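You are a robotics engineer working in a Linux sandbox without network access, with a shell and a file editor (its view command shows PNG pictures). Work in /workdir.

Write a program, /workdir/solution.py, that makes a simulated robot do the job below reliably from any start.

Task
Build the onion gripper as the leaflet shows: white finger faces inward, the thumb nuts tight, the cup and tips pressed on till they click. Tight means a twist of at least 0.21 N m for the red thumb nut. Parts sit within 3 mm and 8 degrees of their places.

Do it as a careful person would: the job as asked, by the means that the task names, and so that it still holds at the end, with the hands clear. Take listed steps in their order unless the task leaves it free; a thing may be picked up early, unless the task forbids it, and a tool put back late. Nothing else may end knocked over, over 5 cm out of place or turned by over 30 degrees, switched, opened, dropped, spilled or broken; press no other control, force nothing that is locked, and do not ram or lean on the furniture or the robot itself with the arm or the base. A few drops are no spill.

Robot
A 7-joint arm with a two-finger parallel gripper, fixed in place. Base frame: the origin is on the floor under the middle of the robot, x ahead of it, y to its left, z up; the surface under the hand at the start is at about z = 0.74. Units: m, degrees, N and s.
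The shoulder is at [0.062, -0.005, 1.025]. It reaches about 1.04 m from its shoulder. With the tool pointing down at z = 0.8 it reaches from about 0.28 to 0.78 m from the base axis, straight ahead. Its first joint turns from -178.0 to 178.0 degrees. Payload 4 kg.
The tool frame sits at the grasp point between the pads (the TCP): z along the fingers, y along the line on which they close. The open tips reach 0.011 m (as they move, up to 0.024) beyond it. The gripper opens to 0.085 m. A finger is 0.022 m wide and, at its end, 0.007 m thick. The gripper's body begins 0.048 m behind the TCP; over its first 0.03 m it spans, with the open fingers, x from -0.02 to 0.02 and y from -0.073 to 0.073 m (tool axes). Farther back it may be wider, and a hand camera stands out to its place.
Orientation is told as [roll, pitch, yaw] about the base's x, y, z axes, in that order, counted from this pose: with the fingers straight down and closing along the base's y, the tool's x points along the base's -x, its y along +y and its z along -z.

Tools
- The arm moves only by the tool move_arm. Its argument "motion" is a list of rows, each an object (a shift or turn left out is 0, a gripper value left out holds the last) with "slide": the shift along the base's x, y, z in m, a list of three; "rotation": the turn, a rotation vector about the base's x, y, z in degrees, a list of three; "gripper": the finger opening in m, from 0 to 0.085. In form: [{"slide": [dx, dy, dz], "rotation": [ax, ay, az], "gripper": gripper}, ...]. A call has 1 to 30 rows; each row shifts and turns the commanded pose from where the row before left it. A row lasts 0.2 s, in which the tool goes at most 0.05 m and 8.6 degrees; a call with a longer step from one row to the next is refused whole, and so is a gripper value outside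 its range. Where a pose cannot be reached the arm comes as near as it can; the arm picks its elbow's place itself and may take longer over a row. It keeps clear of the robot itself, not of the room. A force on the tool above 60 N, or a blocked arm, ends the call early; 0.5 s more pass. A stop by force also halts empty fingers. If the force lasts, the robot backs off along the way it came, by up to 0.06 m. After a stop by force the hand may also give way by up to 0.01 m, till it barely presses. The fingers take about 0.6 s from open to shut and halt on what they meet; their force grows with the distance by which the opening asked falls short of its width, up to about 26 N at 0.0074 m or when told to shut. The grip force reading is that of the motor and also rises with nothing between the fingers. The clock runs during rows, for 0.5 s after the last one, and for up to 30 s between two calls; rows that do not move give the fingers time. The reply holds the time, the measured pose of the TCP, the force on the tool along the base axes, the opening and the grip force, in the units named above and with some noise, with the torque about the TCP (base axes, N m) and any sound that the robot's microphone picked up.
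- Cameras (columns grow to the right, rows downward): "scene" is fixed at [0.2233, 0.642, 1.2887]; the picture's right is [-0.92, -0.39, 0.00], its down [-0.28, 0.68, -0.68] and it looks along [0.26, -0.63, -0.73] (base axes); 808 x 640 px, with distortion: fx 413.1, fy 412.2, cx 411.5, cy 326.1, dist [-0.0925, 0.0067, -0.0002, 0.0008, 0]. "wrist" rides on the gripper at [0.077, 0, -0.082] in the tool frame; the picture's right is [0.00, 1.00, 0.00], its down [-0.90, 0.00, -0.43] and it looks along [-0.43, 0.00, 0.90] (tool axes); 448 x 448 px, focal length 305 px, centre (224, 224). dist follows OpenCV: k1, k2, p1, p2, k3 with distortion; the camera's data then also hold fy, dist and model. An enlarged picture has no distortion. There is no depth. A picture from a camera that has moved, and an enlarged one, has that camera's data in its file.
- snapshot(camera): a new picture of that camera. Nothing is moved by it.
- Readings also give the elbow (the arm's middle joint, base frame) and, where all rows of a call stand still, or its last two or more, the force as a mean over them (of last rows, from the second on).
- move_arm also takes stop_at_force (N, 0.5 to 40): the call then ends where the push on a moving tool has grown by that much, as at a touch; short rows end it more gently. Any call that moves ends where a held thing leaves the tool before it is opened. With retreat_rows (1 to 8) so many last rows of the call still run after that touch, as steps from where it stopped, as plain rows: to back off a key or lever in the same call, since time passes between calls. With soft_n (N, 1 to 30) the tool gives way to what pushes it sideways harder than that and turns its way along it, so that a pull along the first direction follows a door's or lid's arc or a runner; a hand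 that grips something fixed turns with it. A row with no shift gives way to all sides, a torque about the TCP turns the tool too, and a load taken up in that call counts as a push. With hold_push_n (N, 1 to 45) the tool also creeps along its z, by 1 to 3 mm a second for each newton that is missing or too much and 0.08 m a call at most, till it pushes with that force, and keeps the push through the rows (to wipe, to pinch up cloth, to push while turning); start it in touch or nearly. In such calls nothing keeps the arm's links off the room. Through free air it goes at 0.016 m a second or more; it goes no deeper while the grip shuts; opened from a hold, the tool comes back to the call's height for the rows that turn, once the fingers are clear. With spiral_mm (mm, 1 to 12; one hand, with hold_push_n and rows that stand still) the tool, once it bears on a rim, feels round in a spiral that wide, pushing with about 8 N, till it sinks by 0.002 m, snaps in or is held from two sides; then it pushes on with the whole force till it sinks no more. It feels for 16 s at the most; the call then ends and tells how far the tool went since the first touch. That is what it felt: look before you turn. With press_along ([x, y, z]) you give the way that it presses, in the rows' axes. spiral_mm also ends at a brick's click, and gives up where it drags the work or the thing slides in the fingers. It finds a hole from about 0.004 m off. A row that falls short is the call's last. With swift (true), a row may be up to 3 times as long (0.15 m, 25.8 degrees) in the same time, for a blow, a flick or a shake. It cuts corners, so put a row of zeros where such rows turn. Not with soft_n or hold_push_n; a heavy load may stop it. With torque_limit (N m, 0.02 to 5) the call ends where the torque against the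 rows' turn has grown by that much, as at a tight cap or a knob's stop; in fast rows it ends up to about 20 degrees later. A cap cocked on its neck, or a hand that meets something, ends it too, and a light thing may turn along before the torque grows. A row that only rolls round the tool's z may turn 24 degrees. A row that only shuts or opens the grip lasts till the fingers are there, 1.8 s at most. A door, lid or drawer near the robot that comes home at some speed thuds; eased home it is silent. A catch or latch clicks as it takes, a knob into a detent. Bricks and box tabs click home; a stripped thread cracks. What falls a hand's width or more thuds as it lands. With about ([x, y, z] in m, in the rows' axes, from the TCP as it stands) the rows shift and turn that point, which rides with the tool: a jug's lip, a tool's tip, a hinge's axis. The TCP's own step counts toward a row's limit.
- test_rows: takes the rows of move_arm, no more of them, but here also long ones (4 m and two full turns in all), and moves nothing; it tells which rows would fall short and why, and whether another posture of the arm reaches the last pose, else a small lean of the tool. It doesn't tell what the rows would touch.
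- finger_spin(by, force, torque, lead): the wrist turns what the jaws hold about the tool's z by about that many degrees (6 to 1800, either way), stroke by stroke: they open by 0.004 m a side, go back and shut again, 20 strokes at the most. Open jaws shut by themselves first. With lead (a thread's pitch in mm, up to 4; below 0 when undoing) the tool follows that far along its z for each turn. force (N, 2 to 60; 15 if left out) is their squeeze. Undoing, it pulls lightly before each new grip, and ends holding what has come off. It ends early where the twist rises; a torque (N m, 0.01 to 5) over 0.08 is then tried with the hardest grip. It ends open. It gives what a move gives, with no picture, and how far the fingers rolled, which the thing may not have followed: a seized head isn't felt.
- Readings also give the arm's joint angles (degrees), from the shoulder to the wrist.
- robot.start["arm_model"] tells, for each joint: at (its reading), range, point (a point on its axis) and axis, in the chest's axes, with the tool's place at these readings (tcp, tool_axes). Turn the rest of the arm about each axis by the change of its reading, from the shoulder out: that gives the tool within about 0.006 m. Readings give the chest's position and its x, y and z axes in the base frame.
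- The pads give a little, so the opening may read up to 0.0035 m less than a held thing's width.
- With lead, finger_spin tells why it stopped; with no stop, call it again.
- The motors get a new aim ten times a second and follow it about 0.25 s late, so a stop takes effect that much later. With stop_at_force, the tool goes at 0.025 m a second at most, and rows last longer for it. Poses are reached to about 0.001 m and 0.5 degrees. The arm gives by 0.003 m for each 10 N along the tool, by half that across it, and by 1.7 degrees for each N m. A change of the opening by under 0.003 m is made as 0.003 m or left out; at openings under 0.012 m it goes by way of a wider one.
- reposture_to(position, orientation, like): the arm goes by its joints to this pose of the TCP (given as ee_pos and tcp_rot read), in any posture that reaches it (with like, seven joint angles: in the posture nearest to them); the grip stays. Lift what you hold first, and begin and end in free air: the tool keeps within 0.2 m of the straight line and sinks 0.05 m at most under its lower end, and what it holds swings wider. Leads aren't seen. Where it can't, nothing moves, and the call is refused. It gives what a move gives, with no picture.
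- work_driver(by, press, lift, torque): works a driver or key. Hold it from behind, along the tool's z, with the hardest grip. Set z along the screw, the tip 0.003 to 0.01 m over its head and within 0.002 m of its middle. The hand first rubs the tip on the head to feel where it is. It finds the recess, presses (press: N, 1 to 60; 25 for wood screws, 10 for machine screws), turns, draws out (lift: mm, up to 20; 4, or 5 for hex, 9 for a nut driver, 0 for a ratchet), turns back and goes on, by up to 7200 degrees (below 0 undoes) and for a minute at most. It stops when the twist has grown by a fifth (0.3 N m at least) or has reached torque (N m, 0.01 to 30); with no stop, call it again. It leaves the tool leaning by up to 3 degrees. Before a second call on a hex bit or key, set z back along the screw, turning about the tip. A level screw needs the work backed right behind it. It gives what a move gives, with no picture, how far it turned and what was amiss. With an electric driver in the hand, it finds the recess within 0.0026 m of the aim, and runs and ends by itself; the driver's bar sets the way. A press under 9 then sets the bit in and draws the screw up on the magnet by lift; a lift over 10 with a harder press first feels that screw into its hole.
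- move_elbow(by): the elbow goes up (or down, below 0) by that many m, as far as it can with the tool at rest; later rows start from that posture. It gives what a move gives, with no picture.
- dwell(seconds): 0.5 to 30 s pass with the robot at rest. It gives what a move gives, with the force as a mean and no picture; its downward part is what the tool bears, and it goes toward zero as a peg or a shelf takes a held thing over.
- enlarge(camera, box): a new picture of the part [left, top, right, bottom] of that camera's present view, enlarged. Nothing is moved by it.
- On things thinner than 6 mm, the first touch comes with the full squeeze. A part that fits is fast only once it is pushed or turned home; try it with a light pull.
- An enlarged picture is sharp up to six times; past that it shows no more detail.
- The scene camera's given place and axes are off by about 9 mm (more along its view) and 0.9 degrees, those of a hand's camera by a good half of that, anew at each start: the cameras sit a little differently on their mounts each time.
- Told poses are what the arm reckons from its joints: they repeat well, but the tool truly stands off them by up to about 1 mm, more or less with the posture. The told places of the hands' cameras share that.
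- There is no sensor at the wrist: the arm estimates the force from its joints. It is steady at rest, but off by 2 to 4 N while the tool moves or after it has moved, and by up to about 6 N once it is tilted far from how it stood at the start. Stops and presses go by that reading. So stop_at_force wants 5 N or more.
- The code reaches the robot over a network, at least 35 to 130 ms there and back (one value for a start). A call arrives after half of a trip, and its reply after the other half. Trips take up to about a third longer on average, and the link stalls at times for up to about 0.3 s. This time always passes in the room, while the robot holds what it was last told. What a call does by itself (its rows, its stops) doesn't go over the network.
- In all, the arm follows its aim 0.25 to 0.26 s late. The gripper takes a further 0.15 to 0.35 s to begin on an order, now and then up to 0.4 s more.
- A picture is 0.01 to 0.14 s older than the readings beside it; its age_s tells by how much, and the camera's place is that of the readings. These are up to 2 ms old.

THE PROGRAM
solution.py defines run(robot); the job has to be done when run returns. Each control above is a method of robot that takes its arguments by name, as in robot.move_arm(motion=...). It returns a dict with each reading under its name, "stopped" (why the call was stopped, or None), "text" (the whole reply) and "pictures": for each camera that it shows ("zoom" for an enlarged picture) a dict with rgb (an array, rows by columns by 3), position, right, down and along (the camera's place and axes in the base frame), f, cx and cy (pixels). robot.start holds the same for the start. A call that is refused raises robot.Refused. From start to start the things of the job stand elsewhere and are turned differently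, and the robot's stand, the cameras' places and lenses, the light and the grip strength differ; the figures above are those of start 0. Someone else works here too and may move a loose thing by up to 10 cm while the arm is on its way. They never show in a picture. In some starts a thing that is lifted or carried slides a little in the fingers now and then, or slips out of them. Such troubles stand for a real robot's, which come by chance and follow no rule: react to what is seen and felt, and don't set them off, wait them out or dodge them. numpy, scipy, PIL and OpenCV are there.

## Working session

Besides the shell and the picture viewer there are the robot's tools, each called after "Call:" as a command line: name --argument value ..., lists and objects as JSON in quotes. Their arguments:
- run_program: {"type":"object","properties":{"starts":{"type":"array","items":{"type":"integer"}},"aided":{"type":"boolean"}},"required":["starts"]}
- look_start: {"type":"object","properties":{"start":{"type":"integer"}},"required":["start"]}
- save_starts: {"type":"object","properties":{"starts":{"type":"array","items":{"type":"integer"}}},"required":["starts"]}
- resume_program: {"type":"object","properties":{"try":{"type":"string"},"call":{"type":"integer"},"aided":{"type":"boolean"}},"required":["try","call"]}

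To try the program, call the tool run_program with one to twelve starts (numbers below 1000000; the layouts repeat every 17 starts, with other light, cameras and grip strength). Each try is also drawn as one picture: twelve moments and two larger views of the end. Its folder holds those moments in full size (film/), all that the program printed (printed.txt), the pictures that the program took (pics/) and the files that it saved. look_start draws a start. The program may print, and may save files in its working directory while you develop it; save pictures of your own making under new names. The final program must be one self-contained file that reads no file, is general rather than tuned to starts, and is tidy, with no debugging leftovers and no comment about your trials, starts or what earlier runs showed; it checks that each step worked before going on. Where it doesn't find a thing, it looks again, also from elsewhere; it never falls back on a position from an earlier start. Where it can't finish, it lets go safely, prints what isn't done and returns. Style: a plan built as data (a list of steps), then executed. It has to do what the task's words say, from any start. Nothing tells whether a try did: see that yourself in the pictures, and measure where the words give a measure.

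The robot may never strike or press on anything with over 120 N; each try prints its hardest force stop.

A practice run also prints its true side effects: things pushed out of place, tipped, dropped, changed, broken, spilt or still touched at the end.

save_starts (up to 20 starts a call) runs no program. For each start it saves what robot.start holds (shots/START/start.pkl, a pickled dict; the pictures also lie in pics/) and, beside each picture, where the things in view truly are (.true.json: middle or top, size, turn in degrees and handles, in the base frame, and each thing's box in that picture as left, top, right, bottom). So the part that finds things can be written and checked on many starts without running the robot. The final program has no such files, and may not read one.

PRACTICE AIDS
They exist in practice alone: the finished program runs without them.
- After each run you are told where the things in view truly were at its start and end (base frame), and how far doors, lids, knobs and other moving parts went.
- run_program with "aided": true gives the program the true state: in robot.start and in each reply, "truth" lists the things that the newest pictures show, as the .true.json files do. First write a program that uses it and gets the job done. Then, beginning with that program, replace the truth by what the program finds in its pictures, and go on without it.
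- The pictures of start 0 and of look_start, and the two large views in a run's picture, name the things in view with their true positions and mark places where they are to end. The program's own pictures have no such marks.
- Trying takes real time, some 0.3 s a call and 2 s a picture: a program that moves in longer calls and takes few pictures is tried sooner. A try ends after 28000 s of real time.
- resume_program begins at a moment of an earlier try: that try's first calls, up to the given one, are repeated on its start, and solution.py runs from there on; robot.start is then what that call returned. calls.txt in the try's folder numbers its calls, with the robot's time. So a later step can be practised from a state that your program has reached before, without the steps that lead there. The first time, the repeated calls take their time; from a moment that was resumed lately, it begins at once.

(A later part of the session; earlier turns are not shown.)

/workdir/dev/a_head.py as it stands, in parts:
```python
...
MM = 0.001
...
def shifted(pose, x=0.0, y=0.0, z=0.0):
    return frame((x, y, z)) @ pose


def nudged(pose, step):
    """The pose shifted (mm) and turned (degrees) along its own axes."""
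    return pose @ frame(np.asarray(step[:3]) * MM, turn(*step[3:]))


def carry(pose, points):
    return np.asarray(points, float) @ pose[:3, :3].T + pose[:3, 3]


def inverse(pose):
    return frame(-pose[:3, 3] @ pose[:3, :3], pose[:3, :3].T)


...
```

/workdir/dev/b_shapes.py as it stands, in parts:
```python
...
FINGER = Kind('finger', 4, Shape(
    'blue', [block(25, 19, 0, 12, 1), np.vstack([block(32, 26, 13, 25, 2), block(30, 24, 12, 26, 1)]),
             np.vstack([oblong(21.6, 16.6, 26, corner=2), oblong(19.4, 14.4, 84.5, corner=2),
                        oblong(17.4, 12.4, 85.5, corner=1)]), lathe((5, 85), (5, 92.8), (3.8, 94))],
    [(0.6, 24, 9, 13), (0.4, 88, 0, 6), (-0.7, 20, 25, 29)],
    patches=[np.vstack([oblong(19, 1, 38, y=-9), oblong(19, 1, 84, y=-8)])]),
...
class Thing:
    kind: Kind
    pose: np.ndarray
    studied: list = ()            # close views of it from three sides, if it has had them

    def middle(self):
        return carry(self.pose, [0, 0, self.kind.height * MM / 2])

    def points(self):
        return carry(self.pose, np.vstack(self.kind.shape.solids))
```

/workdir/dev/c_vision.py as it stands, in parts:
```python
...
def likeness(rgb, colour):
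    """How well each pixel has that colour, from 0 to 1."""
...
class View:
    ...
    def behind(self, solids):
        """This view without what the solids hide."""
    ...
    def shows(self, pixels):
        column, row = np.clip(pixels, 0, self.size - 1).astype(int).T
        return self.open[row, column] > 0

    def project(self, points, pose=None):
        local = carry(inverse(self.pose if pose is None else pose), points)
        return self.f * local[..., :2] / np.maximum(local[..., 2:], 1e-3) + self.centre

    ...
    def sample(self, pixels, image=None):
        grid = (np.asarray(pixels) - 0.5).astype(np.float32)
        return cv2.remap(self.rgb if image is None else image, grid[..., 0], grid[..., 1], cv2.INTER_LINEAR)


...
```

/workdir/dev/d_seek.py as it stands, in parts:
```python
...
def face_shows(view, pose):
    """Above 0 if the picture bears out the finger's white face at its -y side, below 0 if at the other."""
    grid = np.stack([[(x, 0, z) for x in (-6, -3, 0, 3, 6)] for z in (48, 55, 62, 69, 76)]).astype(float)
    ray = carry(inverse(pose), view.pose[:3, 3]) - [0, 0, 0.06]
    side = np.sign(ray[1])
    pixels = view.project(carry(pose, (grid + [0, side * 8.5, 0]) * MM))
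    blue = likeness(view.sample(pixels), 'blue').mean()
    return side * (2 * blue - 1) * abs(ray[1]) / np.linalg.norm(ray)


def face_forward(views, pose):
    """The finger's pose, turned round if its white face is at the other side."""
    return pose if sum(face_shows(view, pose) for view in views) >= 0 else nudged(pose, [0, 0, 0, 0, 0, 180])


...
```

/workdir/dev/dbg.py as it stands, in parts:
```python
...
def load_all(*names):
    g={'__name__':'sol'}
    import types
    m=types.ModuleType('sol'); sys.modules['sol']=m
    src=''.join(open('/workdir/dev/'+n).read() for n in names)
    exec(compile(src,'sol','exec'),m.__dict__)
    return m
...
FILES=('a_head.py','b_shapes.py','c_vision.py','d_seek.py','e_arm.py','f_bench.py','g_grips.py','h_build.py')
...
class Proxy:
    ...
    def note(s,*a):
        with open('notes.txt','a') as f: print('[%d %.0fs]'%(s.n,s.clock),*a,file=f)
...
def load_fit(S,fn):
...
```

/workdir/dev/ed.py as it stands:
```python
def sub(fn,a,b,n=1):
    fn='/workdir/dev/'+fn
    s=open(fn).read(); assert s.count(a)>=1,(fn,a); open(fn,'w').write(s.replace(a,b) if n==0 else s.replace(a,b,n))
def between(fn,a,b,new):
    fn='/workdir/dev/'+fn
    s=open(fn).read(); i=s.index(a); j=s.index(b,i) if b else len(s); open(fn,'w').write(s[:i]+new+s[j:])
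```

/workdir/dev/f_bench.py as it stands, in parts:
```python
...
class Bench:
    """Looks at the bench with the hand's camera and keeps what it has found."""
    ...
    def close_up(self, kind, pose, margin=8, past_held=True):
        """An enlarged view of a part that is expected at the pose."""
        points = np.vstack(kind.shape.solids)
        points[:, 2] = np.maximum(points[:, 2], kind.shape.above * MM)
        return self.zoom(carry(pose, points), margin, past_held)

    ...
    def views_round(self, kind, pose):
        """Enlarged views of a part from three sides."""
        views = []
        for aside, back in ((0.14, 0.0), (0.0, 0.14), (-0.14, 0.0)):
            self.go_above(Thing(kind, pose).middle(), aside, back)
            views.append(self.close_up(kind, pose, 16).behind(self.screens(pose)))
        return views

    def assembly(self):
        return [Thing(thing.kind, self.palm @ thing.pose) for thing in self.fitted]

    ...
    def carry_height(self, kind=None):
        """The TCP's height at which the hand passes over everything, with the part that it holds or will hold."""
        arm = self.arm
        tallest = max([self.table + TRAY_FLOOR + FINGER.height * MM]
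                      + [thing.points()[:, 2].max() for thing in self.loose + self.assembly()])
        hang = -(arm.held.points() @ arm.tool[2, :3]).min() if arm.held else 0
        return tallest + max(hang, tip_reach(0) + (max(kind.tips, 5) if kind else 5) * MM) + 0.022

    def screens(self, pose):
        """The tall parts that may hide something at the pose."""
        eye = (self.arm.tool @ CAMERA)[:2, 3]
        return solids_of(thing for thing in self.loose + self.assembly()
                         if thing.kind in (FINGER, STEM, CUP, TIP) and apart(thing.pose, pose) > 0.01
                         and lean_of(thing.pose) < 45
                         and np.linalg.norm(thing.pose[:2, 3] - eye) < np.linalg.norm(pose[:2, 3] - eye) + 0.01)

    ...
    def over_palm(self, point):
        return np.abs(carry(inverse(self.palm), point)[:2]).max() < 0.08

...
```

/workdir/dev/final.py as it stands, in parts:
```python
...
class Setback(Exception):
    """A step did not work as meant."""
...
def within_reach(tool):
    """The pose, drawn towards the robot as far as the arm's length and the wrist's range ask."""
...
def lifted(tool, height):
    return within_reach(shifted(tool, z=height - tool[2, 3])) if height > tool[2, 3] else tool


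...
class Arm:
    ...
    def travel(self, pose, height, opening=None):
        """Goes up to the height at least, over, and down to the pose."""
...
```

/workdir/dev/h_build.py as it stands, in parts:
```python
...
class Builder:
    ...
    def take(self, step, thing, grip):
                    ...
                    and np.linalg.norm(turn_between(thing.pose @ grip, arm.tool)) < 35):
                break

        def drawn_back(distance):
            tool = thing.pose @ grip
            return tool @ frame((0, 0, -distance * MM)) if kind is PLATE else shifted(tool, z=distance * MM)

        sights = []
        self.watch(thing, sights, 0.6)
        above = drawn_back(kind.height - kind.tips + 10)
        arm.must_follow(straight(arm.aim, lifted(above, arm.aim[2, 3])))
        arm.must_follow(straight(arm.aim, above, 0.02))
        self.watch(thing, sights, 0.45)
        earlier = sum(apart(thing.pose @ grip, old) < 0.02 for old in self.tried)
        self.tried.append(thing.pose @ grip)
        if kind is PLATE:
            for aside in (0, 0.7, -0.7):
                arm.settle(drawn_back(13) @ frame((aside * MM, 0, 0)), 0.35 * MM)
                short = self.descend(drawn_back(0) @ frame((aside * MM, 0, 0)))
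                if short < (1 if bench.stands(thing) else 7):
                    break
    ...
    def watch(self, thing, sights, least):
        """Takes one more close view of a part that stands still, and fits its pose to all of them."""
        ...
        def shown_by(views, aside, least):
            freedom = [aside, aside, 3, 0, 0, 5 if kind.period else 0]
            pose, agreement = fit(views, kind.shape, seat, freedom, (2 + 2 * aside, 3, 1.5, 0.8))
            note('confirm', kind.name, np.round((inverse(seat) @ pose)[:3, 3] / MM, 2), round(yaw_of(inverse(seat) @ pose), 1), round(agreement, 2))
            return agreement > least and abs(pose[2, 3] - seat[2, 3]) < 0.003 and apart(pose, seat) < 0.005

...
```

```bash
cd /workdir; sed -n 346,700p dev/h_build.py
```

```text
        grip, rest = self.plan_levelling(plate)
        note('lay level', np.round(plate.middle(), 3), 'lean', round(lean_of(plate.pose)), 'tool', round(tilt_of(plate.pose @ grip)), round(winding(plate.pose @ grip)), 'grip', round(tilt_of(grip)), '->', round(winding(rest @ grip)))
        self.tried.append(plate.pose @ grip)
        arm.travel(plate.pose @ shifted(grip, z=0.04), bench.carry_height() + 0.02, WIDE_OPEN)
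        sights = []
        for distance in (0.02, 0.012):
            self.watch(plate, sights, 0.4)
            arm.settle(plate.pose @ shifted(grip, z=distance))
        if self.descend(plate.pose @ grip) > 3:
            raise Setback('the hand met something beside the plate')
        self.close_on(plate)
        arm.must_follow(straight(arm.aim, within_reach(shifted(arm.aim, z=0.04)), 0.008))
        self.put_down(rest, bench.carry_height() + 0.02)
        bench.survey(rest[:2, 3], PLATE)

    def put_down(self, pose, height):
        """Carries the held part to the pose, sets it down by feel and lets it go."""
        arm = self.arm
        tool = pose @ inverse(arm.held.pose)
        arm.travel(shifted(tool, z=0.02), height)
        arm.move(shifted(tool, z=-0.015), 0.002, stop_at_force=7)
        self.let_go()

    # ------------------------------------------------------------ fitting a part

    def sight_pin(self, step):
        """How far the pin that the part goes onto stands from where it is expected."""
        kind, guess = step.pin.kind, self.bench.palm @ step.pin.pose
        view = self.bench.close_up(kind, guess).behind(self.bench.screens(guess))
        guesses = [nudged(guess, [x, y, 0, 0, 0, 0]) for x, y in ((0, 0), (2, 0), (-2, 0), (0, 2), (0, -2))]
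        pose, agreement = best_fit([view], kind.shape, guesses, [1.5, 1.5, 0, 0, 0, 2 if kind.period else 0], (2, 1, 0.6))
        note('pin', np.round((pose[:3, 3] - guess[:3, 3]) / MM, 2), round(agreement, 2))
        return pose[:3, 3] - guess[:3, 3] if agreement > 0.5 else None

    def bring(self, step):
        """Fetches a part and brings it to just above where it enters; returns the part's pose at the seat."""
        arm, bench, kind = self.arm, self.bench, step.kind
        self.fetch(step)
        height = bench.carry_height(kind)

        def above(distance):
            return shifted(bench.palm @ seat @ inverse(arm.held.pose), z=distance * MM)

        for _ in range(4):
            tool, cost = self.seat_tool(step, inverse(arm.held.pose), hand_points(kind))
            if cost == np.inf:
                raise Setback('the %s cannot be put in place as it is held' % kind.name)
            seat = inverse(bench.palm) @ standing(*(bench.palm @ step.seat)[:3, 3], yaw_of(tool @ arm.held.pose))
            arm.travel(lifted(tool @ frame((0, -0.12 if kind is PLATE else 0, 0)), height), height)
            if bench.track_palm() > 0.01:
                continue
            hover = above(step.entry + 12 + max(kind.tips, 0) / 5) @ frame((0, 0, -0.022 if step.pin else 0))
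            arm.must_follow(straight(arm.aim, lifted(hover, arm.aim[2, 3])))
            arm.must_follow(straight(arm.aim, hover, 0.02) + [hover])
            self.check_held()
            shift = self.sight_pin(step) if step.pin else None
            if shift is not None:
                seat = inverse(bench.palm) @ shifted(bench.palm @ seat, *shift)
            elif kind is not PLATE and bench.track_palm() > 0.004:
                continue
            arm.settle(above(step.entry + 3))
            note('settled', np.round((arm.tool[:3, 3] - above(0)[:3, 3]) / MM, 2), np.round(turn_between(above(0), arm.tool), 2))
            return bench.palm @ seat
        raise Setback('the place for the %s was not seen well' % kind.name)

    def gap_to(self, seat):
        """How far the held part is above the seat, in mm."""
        return ((self.arm.tool @ self.arm.held.pose)[2, 3] - seat[2, 3]) / MM

    def lower(self, seat, gap, slack=3):
        """Lowers the held part till it rests at that many mm above the seat, or by the slack higher."""
        arm = self.arm
        arm.move(shifted(arm.aim, z=(gap - 3 - self.gap_to(seat)) * MM), 0.002, stop_at_force=7)
        note('down', np.round(((arm.tool @ arm.held.pose)[:3, 3] - seat[:3, 3]) / MM, 2), arm.force, bool(arm.stopped))
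        for width in (2, 4):
            if self.gap_to(seat) < gap + slack:
                return
            arm.feel_in(8, width)
            note('felt', np.round(((arm.tool @ arm.held.pose)[:3, 3] - seat[:3, 3]) / MM, 2), arm.force, arm.stopped)
        if self.gap_to(seat) > gap + slack:
            raise Setback('the %s did not go in' % arm.held.kind.name)

    def let_go(self):
        arm = self.arm
        kind, arm.held = arm.held.kind, None
        arm.grip(arm.opening + 6 * MM if kind is PLATE else room_opening(kind))
        arm.must_follow(straight(arm.aim, within_reach(shifted(arm.aim, z=(kind.height - kind.tips + 12) * MM)), 0.01))

    def sits(self, kind, seat):
        """Looks whether the part sits on its seat; in doubt, from three sides."""
        bench = self.bench

        def shown_by(views, aside, least):
            freedom = [aside, aside, 3, 0, 0, 5 if kind.period else 0]
            pose, agreement = fit(views, kind.shape, seat, freedom, (2 + 2 * aside, 3, 1.5, 0.8))
            note('confirm', kind.name, np.round((inverse(seat) @ pose)[:3, 3] / MM, 2), round(yaw_of(inverse(seat) @ pose), 1), round(agreement, 2))
            return agreement > least and abs(pose[2, 3] - seat[2, 3]) < 0.003 and apart(pose, seat) < 0.005

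        return (shown_by([bench.close_up(kind, seat).behind(bench.screens(seat))], 0.5, 0.6)
                or shown_by(bench.views_round(kind, seat), 2, 0.5))

    def set_down(self, step):
        """Lowers a part into its pocket or onto its stud."""
        seat = self.bring(step)
        self.lower(seat, 0, max(3, step.entry / 6))
        self.let_go()
        if not self.sits(step.kind, seat):
            raise Setback('the %s does not sit in its place' % step.kind.name)
        self.bench.fitted.append(Thing(step.kind, inverse(self.bench.palm) @ seat))

    def slide_on(self, step):
        """Threads the plate onto the fingers as far as the hand can go with it, and lets it slide on."""
        arm = self.arm
        seat = self.bring(step)
        for gap in (50, 44):
            arm.move(shifted(seat @ inverse(arm.held.pose), z=gap * MM), 0.002, stop_at_force=7)
            note('lowered', round(self.gap_to(seat), 1), arm.force, arm.stopped)
            if self.gap_to(seat) > gap + 2:
                raise Setback('the plate did not go over the fingers')
            self.check_held()
        self.let_go()
        arm.must_follow(straight(arm.aim, within_reach(shifted(arm.aim, z=0.03))))
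        self.bench.fitted.append(Thing(PLATE, inverse(self.bench.palm) @ seat))

    def bed_down(self, step):
        """Looks whether the plate lies on the sleeves; if it has caught, rubs it down at its highest corner."""
        arm, bench = self.arm, self.bench
        layer = bench.top_layer()
        seat = bench.palm @ layer.pose
        for attempt in range(4):
            view = bench.look_down(seat[:2, 3], 0.11) if attempt else bench.snapshot()
            pose, agreement = best_of(bench.fit_top_layer(view, bench.palm, [3, 3, 10, 3, 3, 2], (6, 3, 1.5, 0.8), gap)
                                      for gap in (0, 0.009, 0.018, 0.03))
            note('confirm plate', np.round(offset(seat, pose), 2), round(agreement, 2))
            spots = carry(pose, fourfold(np.array([40, 40, PLATE.height]) * MM))
            if agreement > 0.6 and spots[:, 2].max() < seat[2, 3] + (PLATE.height + 4) * MM:
                layer.pose = inverse(bench.palm) @ standing(*pose[:2, 3], seat[2, 3], yaw_of(pose))
                return
            highest = spots[np.argsort(-spots[:, 2])[(attempt - 1) % 2]]
            if attempt and agreement > 0.5 and self.touch(highest, seat[2, 3] + PLATE.height * MM):
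                arm.follow([shifted(arm.aim, *(0.002 * heading(angle))) for angle in range(0, 720, 45)], hold_push_n=8)
        raise Setback('the plate does not lie on the sleeves')

    def touch(self, point, lowest):
        """Sets the shut fingers on a point that may give way down to the lowest height; tells whether they met it."""
        arm, bench = self.arm, self.bench
        points, others = surface_points(gripper_solids(0)), bench.obstacles(with_palm=False)
        tools = [hand((*point[:2], lowest + 0.006), yaw, lean) @ frame((0, 0, -tip_reach(0)))
                 for lean in (0, 6, 12) for yaw in range(0, 360, 15)]
        tool = min(tools, key=lambda tool: tilt_of(tool) + awkwardness(tool, bench.carry_height(), points, others))
        arm.travel(shifted(tool, z=point[2] - lowest + 0.008), bench.carry_height(), 0.0)
        return not arm.move(shifted(tool, z=-0.016), 0.002, stop_at_force=7)

    def stroke_for(self, seat):
        """The tool's pose on the seated nut from which the longest clockwise stroke begins, and its angle."""
        points = surface_points(gripper_solids(NUT_ROOM))
        others = self.bench.obstacles(with_palm=False)
        others = [thing for thing in others if apart(thing.pose, seat) > 0.01]
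        direction = bearing(seat[:3, 3] - SHOULDER)
        for lean in (0, 4, 7, 10):
            tools = [standing(*seat[:3, 3], direction + wind) @ shifted(grip_on(NUT, 0, lean), z=0.0055)
                     for wind in range(45, 316, 15)]
            best, run = (0, None), 0
            for tool in tools:
                run = run + 1 if reachable(tool) and clearance(carry(tool, points), others) > 0.001 else 0
                best = max(best, (run - 1, tool), key=lambda stroke: stroke[0])
            if best[0] >= 6 or (lean == 10 and best[0] >= 3):
                return best[1], best[0] // 3 * 45
        raise Setback('there is no room to turn the nut')

    def turn_down(self, step):
        """Turns the nut that sits on its stud down, stroke by stroke, till it is tight."""
        arm, bench = self.arm, self.bench
        nut = min((thing for thing in bench.fitted if thing.kind is NUT), key=lambda nut: apart(nut.pose, step.seat))
        nut.pose[2, 3] = step.seat[2, 3]
        seat = bench.palm @ nut.pose
        first, angle = self.stroke_for(seat)
        centre = seat[:3, 3] if tilt_of(first) > 1 else None
        note('stroke', angle, tilt_of(first), winding(first))
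        arm.travel(shifted(first, z=(THREAD + 16) * MM), bench.carry_height(), NUT_ROOM)
        if self.descend(shifted(first, z=(THREAD - 2) * MM)) > 2:
            raise Setback('the hand met something beside the nut')

        def go_back():
            start = shifted(first, z=max(0, THREAD - 2 - turned / 360) * MM)
            arm.grip(NUT_ROOM)
            arm.twist(winding(start) - winding(arm.aim), centre)
            arm.settle(start, 0.6 * MM)

        def grip_anew():
            go_back()
            if arm.grip(0.0) < 0.02:
                raise Setback('the nut is not on its stud')

        def twist_after_a_step():
            arm.twist(-5, centre)
            return arm.reply['moment'][2]

        turned, free_run = 0, 360 * THREAD - 20
        while turned < free_run - 10:
            grip_anew()
            before, push = winding(arm.tool), {'hold_push_n': 4} if turned < 200 else {}
            arm.twist(-min(angle, free_run - turned), centre, torque_limit=0.4, **push)
            turned += max(before - winding(arm.tool), 10)
            note('turned', round(turned), np.round((arm.tool[:3, 3] - first[:3, 3]) / MM, 1), arm.opening, arm.force, arm.reply['moment'][2], (arm.stopped or '')[:20])
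        go_back()
        tare = np.mean([twist_after_a_step() for _ in range(9)][1:])
        twists = []
        while not is_tight(twists):
            if len(twists) > 150:
                note('loose', np.round(twists, 2).tolist())
                raise Setback('the nut did not get tight')
            if len(twists) % (angle // 5) == 0:
                grip_anew()
            twists.append(twist_after_a_step() - tare)
        note('tighten', round(tare, 2), np.round(twists, 2).tolist(), arm.opening)
        arm.grip(NUT_ROOM)
        arm.must_follow(straight(arm.aim, shifted(arm.aim, z=0.022), 0.01))
        if not self.sits(NUT, seat):
            raise Setback('the nut is not down on the plate')

    def push(self, depth):
        """Pushes down in short steps, till a click is heard, the force is high or the hand has sunk by that many mm."""
        arm = self.arm
        lowest = arm.tool[2, 3] - depth * MM
        for _ in range(15):
            if arm.clicked or arm.force[2] > 36 or arm.tool[2, 3] < lowest:
                break
            arm.move(shifted(arm.aim, z=-0.0025))
            note('push', arm.force[2], round((arm.tool[2, 3] - lowest) / MM - depth, 1), arm.clicked)
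        arm.move(arm.tool)

    def press_on(self, step):
        """Sets the part on its nipple and presses it till it clicks, or till the pads slide on it."""
        arm = self.arm
        arm.clicked = False
        seat = self.bring(step)
        self.lower(seat, 1)
        self.push(self.gap_to(seat) + 3)
        self.let_go()
        if not (arm.clicked or self.sits(step.kind, seat)):
            raise Setback('the %s does not sit in its place' % step.kind.name)
        self.bench.fitted.append(Thing(step.kind, inverse(self.bench.palm) @ seat))

    def press_home(self, step):
        """If the part has not clicked yet, presses on its top with the shut fingers."""
        arm, bench = self.arm, self.bench
        top = carry(bench.palm @ bench.fitted[-1].pose, [0, 0, step.kind.height * MM])
        if not arm.clicked and self.touch(top, top[2]):
            self.push(5)
            arm.must_follow(straight(arm.aim, within_reach(shifted(arm.aim, z=0.03)), 0.01))
        if not arm.clicked:
            raise Setback('the %s did not click' % step.kind.name)

    # ------------------------------------------------------------ running the plan

    def get_ready(self, step):
        self.bench = Bench(self.arm.robot, self.arm)
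        self.bench.find_palm()
        self.bench.calibrate()

    def free_hand(self, kind):
        """Sets down what the hand holds where it was taken, opens it and lifts it clear."""
        arm, bench = self.arm, self.bench
        arm.aim = arm.tool.copy()
        if arm.held:
            self.put_down(self.source, bench.carry_height())
        elif 0.003 < arm.opening < room_opening(kind) - 0.008:
            arm.grip(arm.opening + 0.007)
        arm.move(lifted(arm.aim, bench.carry_height() + 0.03), 0.02)

    def recover(self, step):
        """After a setback: frees the hand and looks at all that is near; tells whether the step is done after all."""
        arm, bench, kind = self.arm, self.bench, step.kind
        last, held = arm.tool[:3, 3] if arm.held_at is None else arm.held_at, arm.held
        self.free_hand(kind)
        if kind is PALM:
            return False
        if bench.over_palm(last):
            bench.palm_near(bench.palm[:2, 3])
            if not held and step.entry and self.sits(kind, bench.palm @ step.seat):
                bench.fitted.append(Thing(kind, step.seat.copy()))
                return True
        bench.survey(self.source[:2, 3] if held else last[:2], kind)
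        return False

    def perform(self, step):
        """Does a step, with some more tries after a setback; tells whether it is done."""
        self.tried = []
        for attempt in range(TRIES):
            try:
                if not (attempt and self.recover(step)):
                    self.arm.held_at = None
                    getattr(self, step.method)(step)
                return True
            except self.setbacks as setback:
                note('SETBACK', step.name, setback, np.round(self.arm.tool[:3, 3], 3))
                print('%s: %s' % (step.name, setback))
        return False

    def stand_clear(self, kind):
        for _ in range(3):
            try:
                return self.free_hand(kind)
            except self.setbacks as setback:
                print('letting go: %s' % setback)


# ---------------------------------------------------------------- the plan

def seat_at(x, y, z, yaw=0.0):
    return standing(x * MM, y * MM, z * MM, yaw)


def nut_steps(name, x, y):
    return [Step(name + ' on', 'set_down', NUT, seat_at(x, y, 56 + THREAD), 6, Thing(STUD, seat_at(x, y, 0))),
            Step(name + ' tight', 'turn_down', NUT, seat_at(x, y, 56))]


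def push_fit_steps(name, kind, seat, entry, pin):
    return [Step(name + ' on', 'press_on', kind, seat, entry, pin), Step(name + ' clicked', 'press_home', kind, seat)]


POCKETS = [(50, 0, -90), (0, 50, 0), (-50, 0, 90), (0, -50, 180)]     # these yaws turn the white faces inward
PLAN = [
    Step('palm found', 'get_ready', PALM, seat_at(0, 0, 0)),
    Step('stem in', 'set_down', STEM, seat_at(0, 0, 24), 12),
    *(Step('sleeve %d on' % k, 'set_down', SLEEVE, seat_at(x, y, 36), 32) for k, (x, y) in enumerate(CORNERS, 1)),
    *(Step('finger %d in' % k, 'set_down', FINGER, seat_at(x, y, 24, yaw), 12)
      for k, (x, y, yaw) in enumerate(POCKETS, 1)),
    Step('plate on', 'slide_on', PLATE, seat_at(0, 0, 50), 69),
    Step('plate down', 'bed_down', PLATE, seat_at(0, 0, 50)),
    *(step for k, (x, y) in enumerate(CORNERS[::2] + CORNERS[1::2], 1) for step in nut_steps('nut %d' % k, x, y)),
    *push_fit_steps('cup', CUP, seat_at(0, 0, 78), 8, Thing(STEM_TOP, seat_at(0, 0, 24))),
    *(step for k, (x, y, yaw) in enumerate(POCKETS, 1) for step in push_fit_steps(
        'tip %d' % k, TIP, seat_at(x, y, 109.5), 8.5, Thing(FINGER_TOP, seat_at(x, y, 24, yaw)))),
]


def run(robot):
    builder, left = Builder(robot), list(PLAN)
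    while left and builder.perform(left[0]):
        left.pop(0)
    builder.stand_clear((left or PLAN)[0].kind)
    print('Not done: ' + ', '.join(step.name for step in left) if left else 'The onion gripper is built.')
```

```bash
cd /workdir; cat dev/dbg.py; cat dev/sol_dev.py; cat dev/show.py; ls runs/047_start50/fits | grep -i finger; ls runs | tail -60 | tr '\n' ' '; df -h /workdir | tail -1
```

```text
import pickle, sys
from PIL import Image
def load_all(*names):
    g={'__name__':'sol'}
    import types
    m=types.ModuleType('sol'); sys.modules['sol']=m
    src=''.join(open('/workdir/dev/'+n).read() for n in names)
    exec(compile(src,'sol','exec'),m.__dict__)
    return m
def overlay(S,view,shape,pose,scale=2,edges=True,reach=1.0,screens=()):
    import cv2, numpy as np
    im=cv2.resize((np.clip(view.rgb,0,1)*255).astype(np.uint8),None,fx=scale,fy=scale,interpolation=cv2.INTER_CUBIC)
    pts,n,h=S.outline(view,shape,pose)
    for p in view.project(S.carry(pose,pts)): cv2.circle(im,tuple(int(v) for v in p*scale-0.0),1,(255,255,0),-1)
    if edges:
        e=S.find_edges(view,shape,pose,reach)
        for p in e[2]: im[min(int(p[1]*scale),im.shape[0]-1),min(int(p[0]*scale),im.shape[1]-1)]=(255,0,255)
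    return im
def tile(ims,n,fn='/workdir/pics/a.png'):
    w=max(i.shape[1] for i in ims); h=max(i.shape[0] for i in ims)
    W=Image.new('RGB',(w*n,h*((len(ims)+n-1)//n)))
    for i,im in enumerate(ims): W.paste(Image.fromarray(im),((i%n)*w,(i//n)*h))
    W.save(fn)
FILES=('a_head.py','b_shapes.py','c_vision.py','d_seek.py','e_arm.py','f_bench.py','g_grips.py','h_build.py')
import time
class Proxy:
    """counts calls"""
    def __init__(s,robot,n=0): s._r=robot; s.n=n; s.start=robot.start; s.Refused=robot.Refused; s.clock=0
    def __getattr__(s,name):
        f=getattr(s._r,name)
        def call(**k):
            s.n+=1; r=f(**k); s.clock=r.get('clock',s.clock); s.last=r
            with open('trace.txt','a') as t: print(s.n,name,len(k.get('motion',())),{a:b for a,b in k.items() if a!='motion'},r.get('ee_pos'),r.get('tcp_rot'),r.get('contact_force'),r.get('grip_width'),r.get('joint angles'),(r.get('stopped') or '')[:60],file=t)
            for key in r:
                if 'sound' in key or 'heard' in key: s.note('SOUND',key,r[key])
            return r
        return call
    def note(s,*a):
        with open('notes.txt','a') as f: print('[%d %.0fs]'%(s.n,s.clock),*a,file=f)
def kind_of(S,name): return {k.name:k for k in S.KINDS}[name]
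def save_state(S,b,P,k,fn):
    KEEP=fn.startswith('setback')
    be=b.bench; T=lambda L:[(t.kind.name,t.pose,t.studied if t.studied and len(L)<99 and KEEP else []) for t in L]
    d={a:v for a,v in be.__dict__.items() if a not in('robot','arm','loose','fitted')}
    pickle.dump(dict(n=P.n,k=k,bench=d,loose=T(be.loose),fitted=T(be.fitted),aim=b.arm.aim,held=T([b.arm.held]) if b.arm.held else None,source=b.source,drawn=b.drawn,rails=b.rails),open(fn,'wb'))
    P.note('STATE',fn,'call',P.n)
def load_state(S,b,P,fn):
    d=pickle.load(open(fn,'rb')); be=b.bench; T=lambda L:[S.Thing(kind_of(S,n),*p) for n,*p in L]; b.drawn=d.get('drawn',False)
    be.__dict__.update(d['bench']); be.loose=T(d['loose']); be.fitted=T(d['fitted']); b.arm.aim=d['aim']; P.n=d['n']
    b.arm.held=T(d['held'])[0] if d['held'] else None; b.source=d['source']; b.rails=d.get('rails',d['source'])
    return d['k']
def hook_fits(S,P):
    import cv2, numpy as np, os
    fit0=S.fit; os.makedirs('fits',exist_ok=True); cnt=[0]
    def fit(vs,shape,guess,freedom,reaches=(3.0,1.5,0.8)):
        r=fit0(vs,shape,guess,freedom,reaches); v=vs[0]
        caller=sys._getframe(1).f_code.co_name
        if caller=='<genexpr>' and sys._getframe(3).f_code.co_name=='fit_top_layer' and shape is not S.PALM_LIT: caller='fit_top_layer'
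        if caller=='<genexpr>' and sys._getframe(4).f_code.co_name=='sight_pin' and getattr(P,'pin_n',0)!=P.n: caller='sight_pin'; P.pin_n=P.n
        if caller not in('seek','<genexpr>','<listcomp>') and len(vs)==1:
            d=dict(v.__dict__); d['rgb']=cv2.imencode('.png',(np.clip(v.rgb,0,1)*255+.5).astype(np.uint8))[1]; d['open']=cv2.imencode('.png',v.open)[1]
            name=[k for k,o in S.__dict__.items() if o is shape or getattr(o,'shape',None) is shape and isinstance(o,S.Kind)]
            cnt[0]+=1
            pickle.dump(dict(view=d,name=name[0] if name else None,shape=None if name else shape.__dict__,guess=guess,freedom=freedom,reaches=reaches,res=r,tool=P.builder.arm.tool,opening=P.builder.arm.opening),open('fits/%04d_%03d_%s_%s.pkl'%(P.n,cnt[0],caller,name[0] if name else 'x'),'wb'))
        return r
    S.fit=fit
def load_fit(S,fn):
    import cv2, numpy as np
    d=pickle.load(open(fn,'rb')); v=S.View.__new__(S.View); v.__dict__.update(d['view']); v.rgb=cv2.imdecode(v.rgb,1).astype(np.float32)/255
    v.open=cv2.imdecode(v.open,0) if hasattr(v,'open') else np.pad(np.ones((438,438),np.uint8),5)
    if 'screens' in d: v=v.behind(d['screens'])
    d['view']=v
    if d['name']:
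        o=getattr(S,d['name']); d['shape']=o.shape if isinstance(o,S.Kind) else o
    else: d['shape']=S.Shape(**d['shape'])
    return d
def load_pic(S,fn,mount=None):
    import json, numpy as np
    p=json.load(open(fn[:-4]+'.json')); p['rgb']=np.array(Image.open(fn).convert('RGB'))
    return S.View(p) if mount is None else S.View(p,mount)
import sys; sys.path.insert(0,'/workdir/dev')
from dbg import *
import traceback, os
S=load_all(*FILES)
from sol import *
def nut_yaw(robot,b,st):
    t=b.arm.reply.get('truth') or []
    c=[x for x in t if 'nut' in x['name'] and np.linalg.norm(np.array(x['centre'][:2])-(b.bench.palm@st.seat)[:2,3])<0.01]
    return c[0]['yaw'] if c else np.nan
def run(robot):
    t0=time.time(); c0=time.process_time()
    P=Proxy(robot); S.note=P.note
    b=Builder(P); k0=0; P.builder=b; hook_fits(S,P)
    cfg=eval(open('/workdir/dev/cfg.txt').read())
    rec=b.recover
    def recover(step):
        save_state(S,b,P,k,'setback%d.pkl'%P.n); return rec(step)
    b.recover=recover
    try:
        if cfg.get('state'): k0=load_state(S,b,P,cfg['state']); k0=cfg.get('k0',k0)
        if cfg.get('hook'): exec(open(cfg['hook']).read(),dict(globals(),**locals()))
        for k in range(k0,min(len(PLAN),cfg.get('until',99))):
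            if k: save_state(S,b,P,k,'state%02d.pkl'%k)
            st=PLAN[k]; P.note('=====',st.name)
            if st.method in cfg.get('skip',()): continue
            if st.method=='turn_down' and robot.start.get('truth') is not None: y0=nut_yaw(robot,b,st)
            if k==k0 and cfg.get('recover') and b.recover(st): continue
            if not b.perform(st): print('GAVE UP at',st.name); break
            if st.method=='turn_down' and robot.start.get('truth') is not None: P.note('TRUE past seat',(y0-nut_yaw(robot,b,st))%360)
            if k==0: P.note('mount',b.bench.palm[:3,3],yaw_of(b.bench.palm),np.round(b.bench.mount[:3,3]*1000,2),np.round(turn_between(np.eye(4),b.bench.mount),2))
        b.stand_clear(st.kind)
        save_state(S,b,P,k+1,'state%02d.pkl'%(k+1))
    except Exception:
        P.note(traceback.format_exc()); print(traceback.format_exc()[-300:])
    print('real %.0f cpu %.0f'%(time.time()-t0,time.process_time()-c0))
# show.py ncols fits...  : refit with the current code and overlay
import sys; sys.path.insert(0,'/workdir/dev')
from dbg import *
S=load_all(*FILES)
from sol import *
ims=[]
for fn in sys.argv[2:]:
    d=load_fit(S,fn)
    pose,q=fit([d['view']],d['shape'],d['guess'],d['freedom'],d['reaches'])
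    c=inverse(d['guess'])@pose
    print(fn.split('/')[-1],'was %.2f now %.2f'%(d['res'][1],q),np.round(c[:3,3]*1000,2),np.round(turn_between(np.eye(4),c),1))
    ims.append(overlay(S,d['view'],d['shape'],pose,1))
if int(sys.argv[1]): tile(ims,int(sys.argv[1]))
0183_050_watch_FINGER.pkl
0186_051_watch_FINGER.pkl
0188_052_watch_FINGER.pkl
0191_053_check_held_FINGER.pkl
0210_054_watch_FINGER.pkl
0213_055_watch_FINGER.pkl
0215_056_watch_FINGER.pkl
0218_057_check_held_FINGER.pkl
0224_059_check_held_FINGER.pkl
0231_061_shown_by_FINGER.pkl
0238_062_watch_FINGER.pkl
0241_063_watch_FINGER.pkl
0243_064_watch_FINGER.pkl
0247_065_check_held_FINGER.pkl
0253_067_check_held_FINGER.pkl
0261_069_shown_by_FINGER.pkl
0265_070_watch_FINGER.pkl
0268_071_watch_FINGER.pkl
0270_072_watch_FINGER.pkl
0273_073_check_held_FINGER.pkl
0279_075_check_held_FINGER.pkl
0289_077_shown_by_FINGER.pkl
0293_078_watch_FINGER.pkl
0296_079_watch_FINGER.pkl
0298_080_watch_FINGER.pkl
0305_081_check_held_FINGER.pkl
0311_083_check_held_FINGER.pkl
0321_085_shown_by_FINGER.pkl
034_start7 034_start8 034_start9 035_start9 036_start9 037_start0 038_start0 039_start0 040_start0 041_start39 041_start40 041_start41 041_start42 041_start44 041_start45 041_start46 041_start47 041_start48 041_start49 041_start50 041_start9 042_start49 043_start34 043_start35 043_start36 043_start37 043_start38 043_start42 043_start43 043_start45 043_start48 043_start57 043_start63 043_start66 044_start100 044_start101 044_start102 044_start103 044_start104 044_start105 044_start106 044_start107 044_start108 044_start109 044_start110 044_start111 045_start66 046_start37 047_start34 047_start35 047_start36 047_start38 047_start39 047_start40 047_start41 047_start44 047_start45 047_start46 047_start47 047_start50 /dev/vda        252G   12G   70G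  15% /
```

View /workdir/runs/047_start50/pics/328_wrist.png

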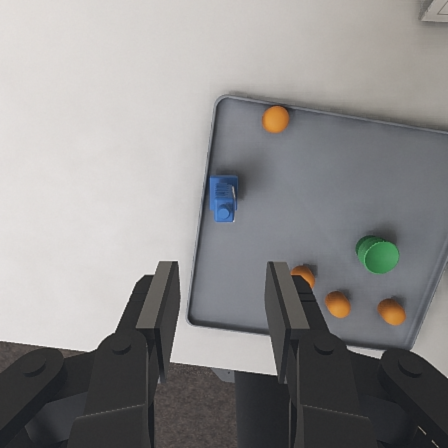

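```bash
cd /workdir; cat > dev/t30.py <<'E'
import sys,glob; sys.path.insert(0,'/workdir/dev')
from dbg import *
S=load_all(*FILES)
from sol import *
rows=[]
for fn in sorted(glob.glob('runs/04[1347]_*/fits/*_watch_FINGER.pkl')+glob.glob('runs/04[1347]_*/fits/*_shown_by_FINGER.pkl')):
    d=load_fit(S,fn); v=d['view']; pose,q=d['res']
    if q<0.5: continue
    ray = carry(inverse(pose), v.pose[:3, 3]) - [0, 0, 0.06]
    s=ray[1]/np.linalg.norm(ray)
    grid = np.stack([[(x, 0, z) for x in (-6, -3, 0, 3, 6)] for z in (48, 55, 62, 69, 76)]).astype(float)
    px=v.project(carry(pose,(grid+[0,np.sign(s)*8.5,0])*MM))
    blue=likeness(v.sample(px),'blue').mean(); sh=v.shows(px.reshape(-1,2)).mean()
    rows.append((fn,'shown' in fn,s,blue,sh,q))
import numpy as np
a=np.array([r[1:] for r in rows],float)
for post in (0,1):
  print('post',post)
  for lo,hi in ((-1,-.2),(-.2,-.08),(-.08,-.02),(-.02,0),(0,.02),(.02,.08),(.08,.2),(.2,1)):
    m=(a[:,0]==post)&(a[:,1]>=lo)&(a[:,1]<hi)
    if m.any(): print(lo,hi,m.sum(),'blue',np.round(np.percentile(a[m,2],[0,5,50,95,100]),2),'shown',np.round(np.percentile(a[m,3],[0,5,50]),2))
for r in rows:
    if abs(r[2])>.05 and (2*r[3]-1)*np.sign(r[2])<0.6: print(r[0],np.round(r[2:],2))
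E
python3 dev/t30.py
```

```text
post 0
-1 -0.2 54 blue [0. 0. 0. 0. 0.] shown [1. 1. 1.]
-0.2 -0.08 2 blue [0. 0. 0. 0. 0.] shown [1. 1. 1.]
-0.08 -0.02 39 blue [0.   0.   0.   0.04 0.05] shown [1. 1. 1.]
-0.02 0 56 blue [0.   0.03 0.32 0.56 0.88] shown [1. 1. 1.]
0 0.02 94 blue [0.17 0.22 0.45 0.76 0.92] shown [1. 1. 1.]
0.02 0.08 37 blue [0.16 0.16 0.36 0.81 0.97] shown [1. 1. 1.]
0.2 1 213 blue [1. 1. 1. 1. 1.] shown [1. 1. 1.]
post 1
-1 -0.2 18 blue [0. 0. 0. 0. 0.] shown [1. 1. 1.]
-0.08 -0.02 13 blue [0.   0.   0.   0.09 0.1 ] shown [1. 1. 1.]
-0.02 0 22 blue [0.08 0.12 0.29 0.55 0.55] shown [1. 1. 1.]
0 0.02 22 blue [0.33 0.4  0.41 0.6  0.71] shown [1. 1. 1.]
0.02 0.08 13 blue [0.28 0.3  0.32 0.4  0.4 ] shown [1. 1. 1.]
0.2 1 67 blue [0.97 1.   1.   1.   1.  ] shown [1. 1. 1.]
runs/041_start47/fits/0203_060_watch_FINGER.pkl [0.06 0.36 1.   0.99]
runs/041_start47/fits/0205_061_watch_FINGER.pkl [0.07 0.17 1.   0.98]
runs/044_start110/fits/0204_064_watch_FINGER.pkl [0.06 0.2  1.   0.97]
runs/047_start47/fits/0207_064_watch_FINGER.pkl [0.06 0.16 1.   0.86]
```

```bash
cd /workdir; mkdir -p dev/old6; cp dev/[a-h]_*.py dev/old6/; cat > /tmp/e1.py <<'E'
import sys; sys.path.insert(0,'/workdir/dev')
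from ed import *
import os; os.chdir('/workdir/dev')
sub('d_seek.py','''    """Above 0 if the picture bears out the finger's white face at its -y side, below 0 if at the other."""
''','''    """Above 0 if the picture shows the finger's white face at its -y side, below 0 if at the other; edge-on, 0."""
''')
sub('d_seek.py','''    blue = likeness(view.sample(pixels), 'blue').mean()
    return side * (2 * blue - 1) * abs(ray[1]) / np.linalg.norm(ray)
''','''    blue = (2 * likeness(view.sample(pixels), 'blue').ravel() - 1) * view.shows(pixels.reshape(-1, 2))
    return blue.mean() * ray[1] / np.linalg.norm(ray)


def turned_round(pose):
    return nudged(pose, [0, 0, 0, 0, 0, 180])
''')
sub('d_seek.py','''>= 0 else nudged(pose, [0, 0, 0, 0, 0, 180])''','''>= 0 else turned_round(pose)''')
sub('d_seek.py','''    side = np.sign(ray[1])
    pixels = view.project(carry(pose, (grid + [0, side * 8.5, 0]) * MM))''','''    pixels = view.project(carry(pose, (grid + [0, np.sign(ray[1]) * 8.5, 0]) * MM))''')
sub('f_bench.py','''    def assembly(self):
''','''    def faces_right(self, pose):
        """Whether a finger's white face is where the pose has it; where it is seen edge-on, looks from the side."""
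        height = self.carry_height()
        start = lifted(self.arm.aim, height)
        for aside in (0, 0.07, -0.07, 0.14, -0.14):
            if aside:
                self.arm.travel(within_reach(shifted(start, *(aside * pose[:3, 1]))), height)
            shown = face_shows(self.close_up(FINGER, pose).behind(self.screens(pose)), pose)
            note('face', aside, round(shown, 2))
            if abs(shown) > 0.14:
                return shown > 0
        raise Setback('the white face of the finger was not seen')

    def assembly(self):
''')
sub('h_build.py','''        self.watch(thing, sights, 0.6)
        above = drawn_back''','''        self.watch(thing, sights, 0.6)
        if kind is FINGER and not bench.faces_right(thing.pose):
            thing.pose, thing.studied = turned_round(thing.pose), [view for view, _ in sights]
            raise Setback('the finger faces the other way')
        above = drawn_back''')
sub('h_build.py','''        return (shown_by([bench.close_up(kind, seat).behind(bench.screens(seat))], 0.5, 0.6)
                or shown_by(bench.views_round(kind, seat), 2, 0.5))
''','''        there = (shown_by([bench.close_up(kind, seat).behind(bench.screens(seat))], 0.5, 0.6)
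                 or shown_by(bench.views_round(kind, seat), 2, 0.5))
        return there and (kind is not FINGER or bench.faces_right(seat))
''')
sub('b_shapes.py','''    studied: list = ()            # close views of it from three sides, if it has had them''','''    studied: list = ()            # close views of it, if a view from above was not enough''')
E
python3 /tmp/e1.py; cat dev/cfg.txt; ls dev/*.py | tr '\n' ' '; cat dev/build.py; grep -n "STATE state0[6-9]\|STATE state10" runs/047_start50/notes.txt
```

```text
{'hook':'/workdir/dev/hook_drop.py','drops':[('plate',s,1,12) for s in (0.5,0.6,0.7,0.8,0.9,1.0,1.3,1.6,1.8,2.0,0.75,0.95)]}
dev/a_head.py dev/b_shapes.py dev/build.py dev/c_vision.py dev/d_seek.py dev/dbg.py dev/e_arm.py dev/ed.py dev/f_bench.py dev/final.py dev/g_grips.py dev/h_build.py dev/head.py dev/hook_drop.py dev/plist.py dev/show.py dev/sol_dev.py dev/stats.py dev/t1.py dev/t10.py dev/t11.py dev/t12.py dev/t13.py dev/t14.py dev/t15.py dev/t16.py dev/t17.py dev/t18.py dev/t19.py dev/t2.py dev/t20.py dev/t21.py dev/t22.py dev/t23.py dev/t24.py dev/t25.py dev/t26.py dev/t27.py dev/t28.py dev/t29.py dev/t3.py dev/t30.py dev/t4.py dev/t5.py dev/t6.py dev/t7.py dev/t8.py dev/t9.py import re,ast,sys
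sys.path.insert(0,'/workdir/dev')
from dbg import FILES
parts=[open('/workdir/dev/'+n).read().strip('\n') for n in FILES]
src='\n\n\n'.join(parts)+'\n'
src=''.join(l for l in src.splitlines(True) if not l.lstrip().startswith('note('))
assert 'note(' not in src and 'DEV' not in src
tree=ast.parse(src)
open('/workdir/dev/final.py','w').write(src)
# unused names
names={}
for n in ast.walk(tree):
    if isinstance(n,ast.Name): names.setdefault(n.id,[0,0])[isinstance(n.ctx,ast.Load)]+=1
    elif isinstance(n,ast.Attribute): names.setdefault(n.attr,[0,0])[isinstance(n.ctx,ast.Load)]+=1
    elif isinstance(n,ast.FunctionDef): names.setdefault(n.name,[0,0])[0]+=1
    elif isinstance(n,ast.Constant) and isinstance(n.value,str): names.setdefault(n.value,[0,0])[1]+=1
print('never read:',[k for k,v in names.items() if v[0] and not v[1]])
for f in ast.walk(tree):
    if isinstance(f,ast.FunctionDef):
        st={n.id for n in ast.walk(f) if isinstance(n,ast.Name) and isinstance(n.ctx,ast.Store)}|{a.arg for a in f.args.args}
        ld={n.id for n in ast.walk(f) if isinstance(n,ast.Name) and isinstance(n.ctx,ast.Load)}
        u=st-ld-{'_','self'}
        if u: print('unused in',f.name,u)
print(len(src.splitlines()),'lines; long:',[i+1 for i,l in enumerate(src.splitlines()) if len(l)>120])
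79:[179 250s] STATE state06.pkl call 179
101:[231 318s] STATE state07.pkl call 231
115:[261 351s] STATE state08.pkl call 261
129:[289 382s] STATE state09.pkl call 289
142:[321 415s] STATE state10.pkl call 321
```

```bash
cd /workdir; cat dev/hook_drop.py | head -20; cat > dev/hook_face.py <<'E'
import os
slot=0
while True:
    try: os.mkdir('/workdir/dev/slots/%d'%slot); break
    except FileExistsError: slot+=1
mode=slot%2; print('face hook mode',mode)
ff=S.face_forward
def face_forward(views,pose,ff=ff,S=S):
    s=sum(S.face_shows(v,pose) for v in views); p=ff(views,pose)
    return p if abs(s)>0.05 else S.turned_round(p)
S.face_forward=face_forward
fr=S.Bench.faces_right; left=[mode]
def faces_right(self,pose,fr=fr,left=left,P=P):
    ok=fr(self,pose)
    if not ok and left[0] and not self.over_palm(pose[:3,3]):
        left[0]-=1; P.note('HOOK lets a wrong one through'); print('HOOK wrong one through'); return True
    return ok
S.Bench.faces_right=faces_right
E
echo "{'hook':'/workdir/dev/hook_face.py','until':10}" > dev/cfg.txt; rm -rf dev/slots; mkdir dev/slots; cp dev/sol_dev.py solution.py
```

```text
# drops one part on purpose, on the way to the palm or over it
for _lay in range(99):
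    try: os.mkdir('/workdir/dev/slots/%d'%_lay); break
    except FileExistsError: pass
P.note('CONFIG',cfg['drops'][_lay])
_kind,_share,_nth,cfg['until']=cfg['drops'][_lay]
def _install(b=b,P=P,S=S,_kind=_kind,_share=_share,_nth=_nth):
    travel=b.arm.travel; seen=[0]
    def t(pose,height,opening=None):
        arm=b.arm
        if arm.held and arm.held.kind.name==_kind and sys._getframe(1).f_code.co_name=='bring':
            seen[0]+=1
            if seen[0]==_nth and _share=='palm':
                be=b.bench; old=be.palm; be.palm=S.shifted(old,0.04,-0.045)@S.standing(0,0,0,17); P.note('PALM SHIFT')
                pose=S.within_reach(be.palm@S.inverse(old)@pose)
            elif seen[0]==_nth:
                a=S.lifted(arm.aim,height); ps=S.straight(arm.aim,a,0.025)+arm.swing(a,pose)
                if _share>1: ps+=S.straight(ps[-1],ps[-1]@S.frame((0,0.12*(_share-1),0)))
                arm.follow(ps[:max(1,int(len(ps)*_share))]); P.note('DROP',_kind,_share,arm.tool[:3,3])
                P.move_arm(motion=[{'gripper':arm.opening+0.01}]); arm.grip(0.0)
```

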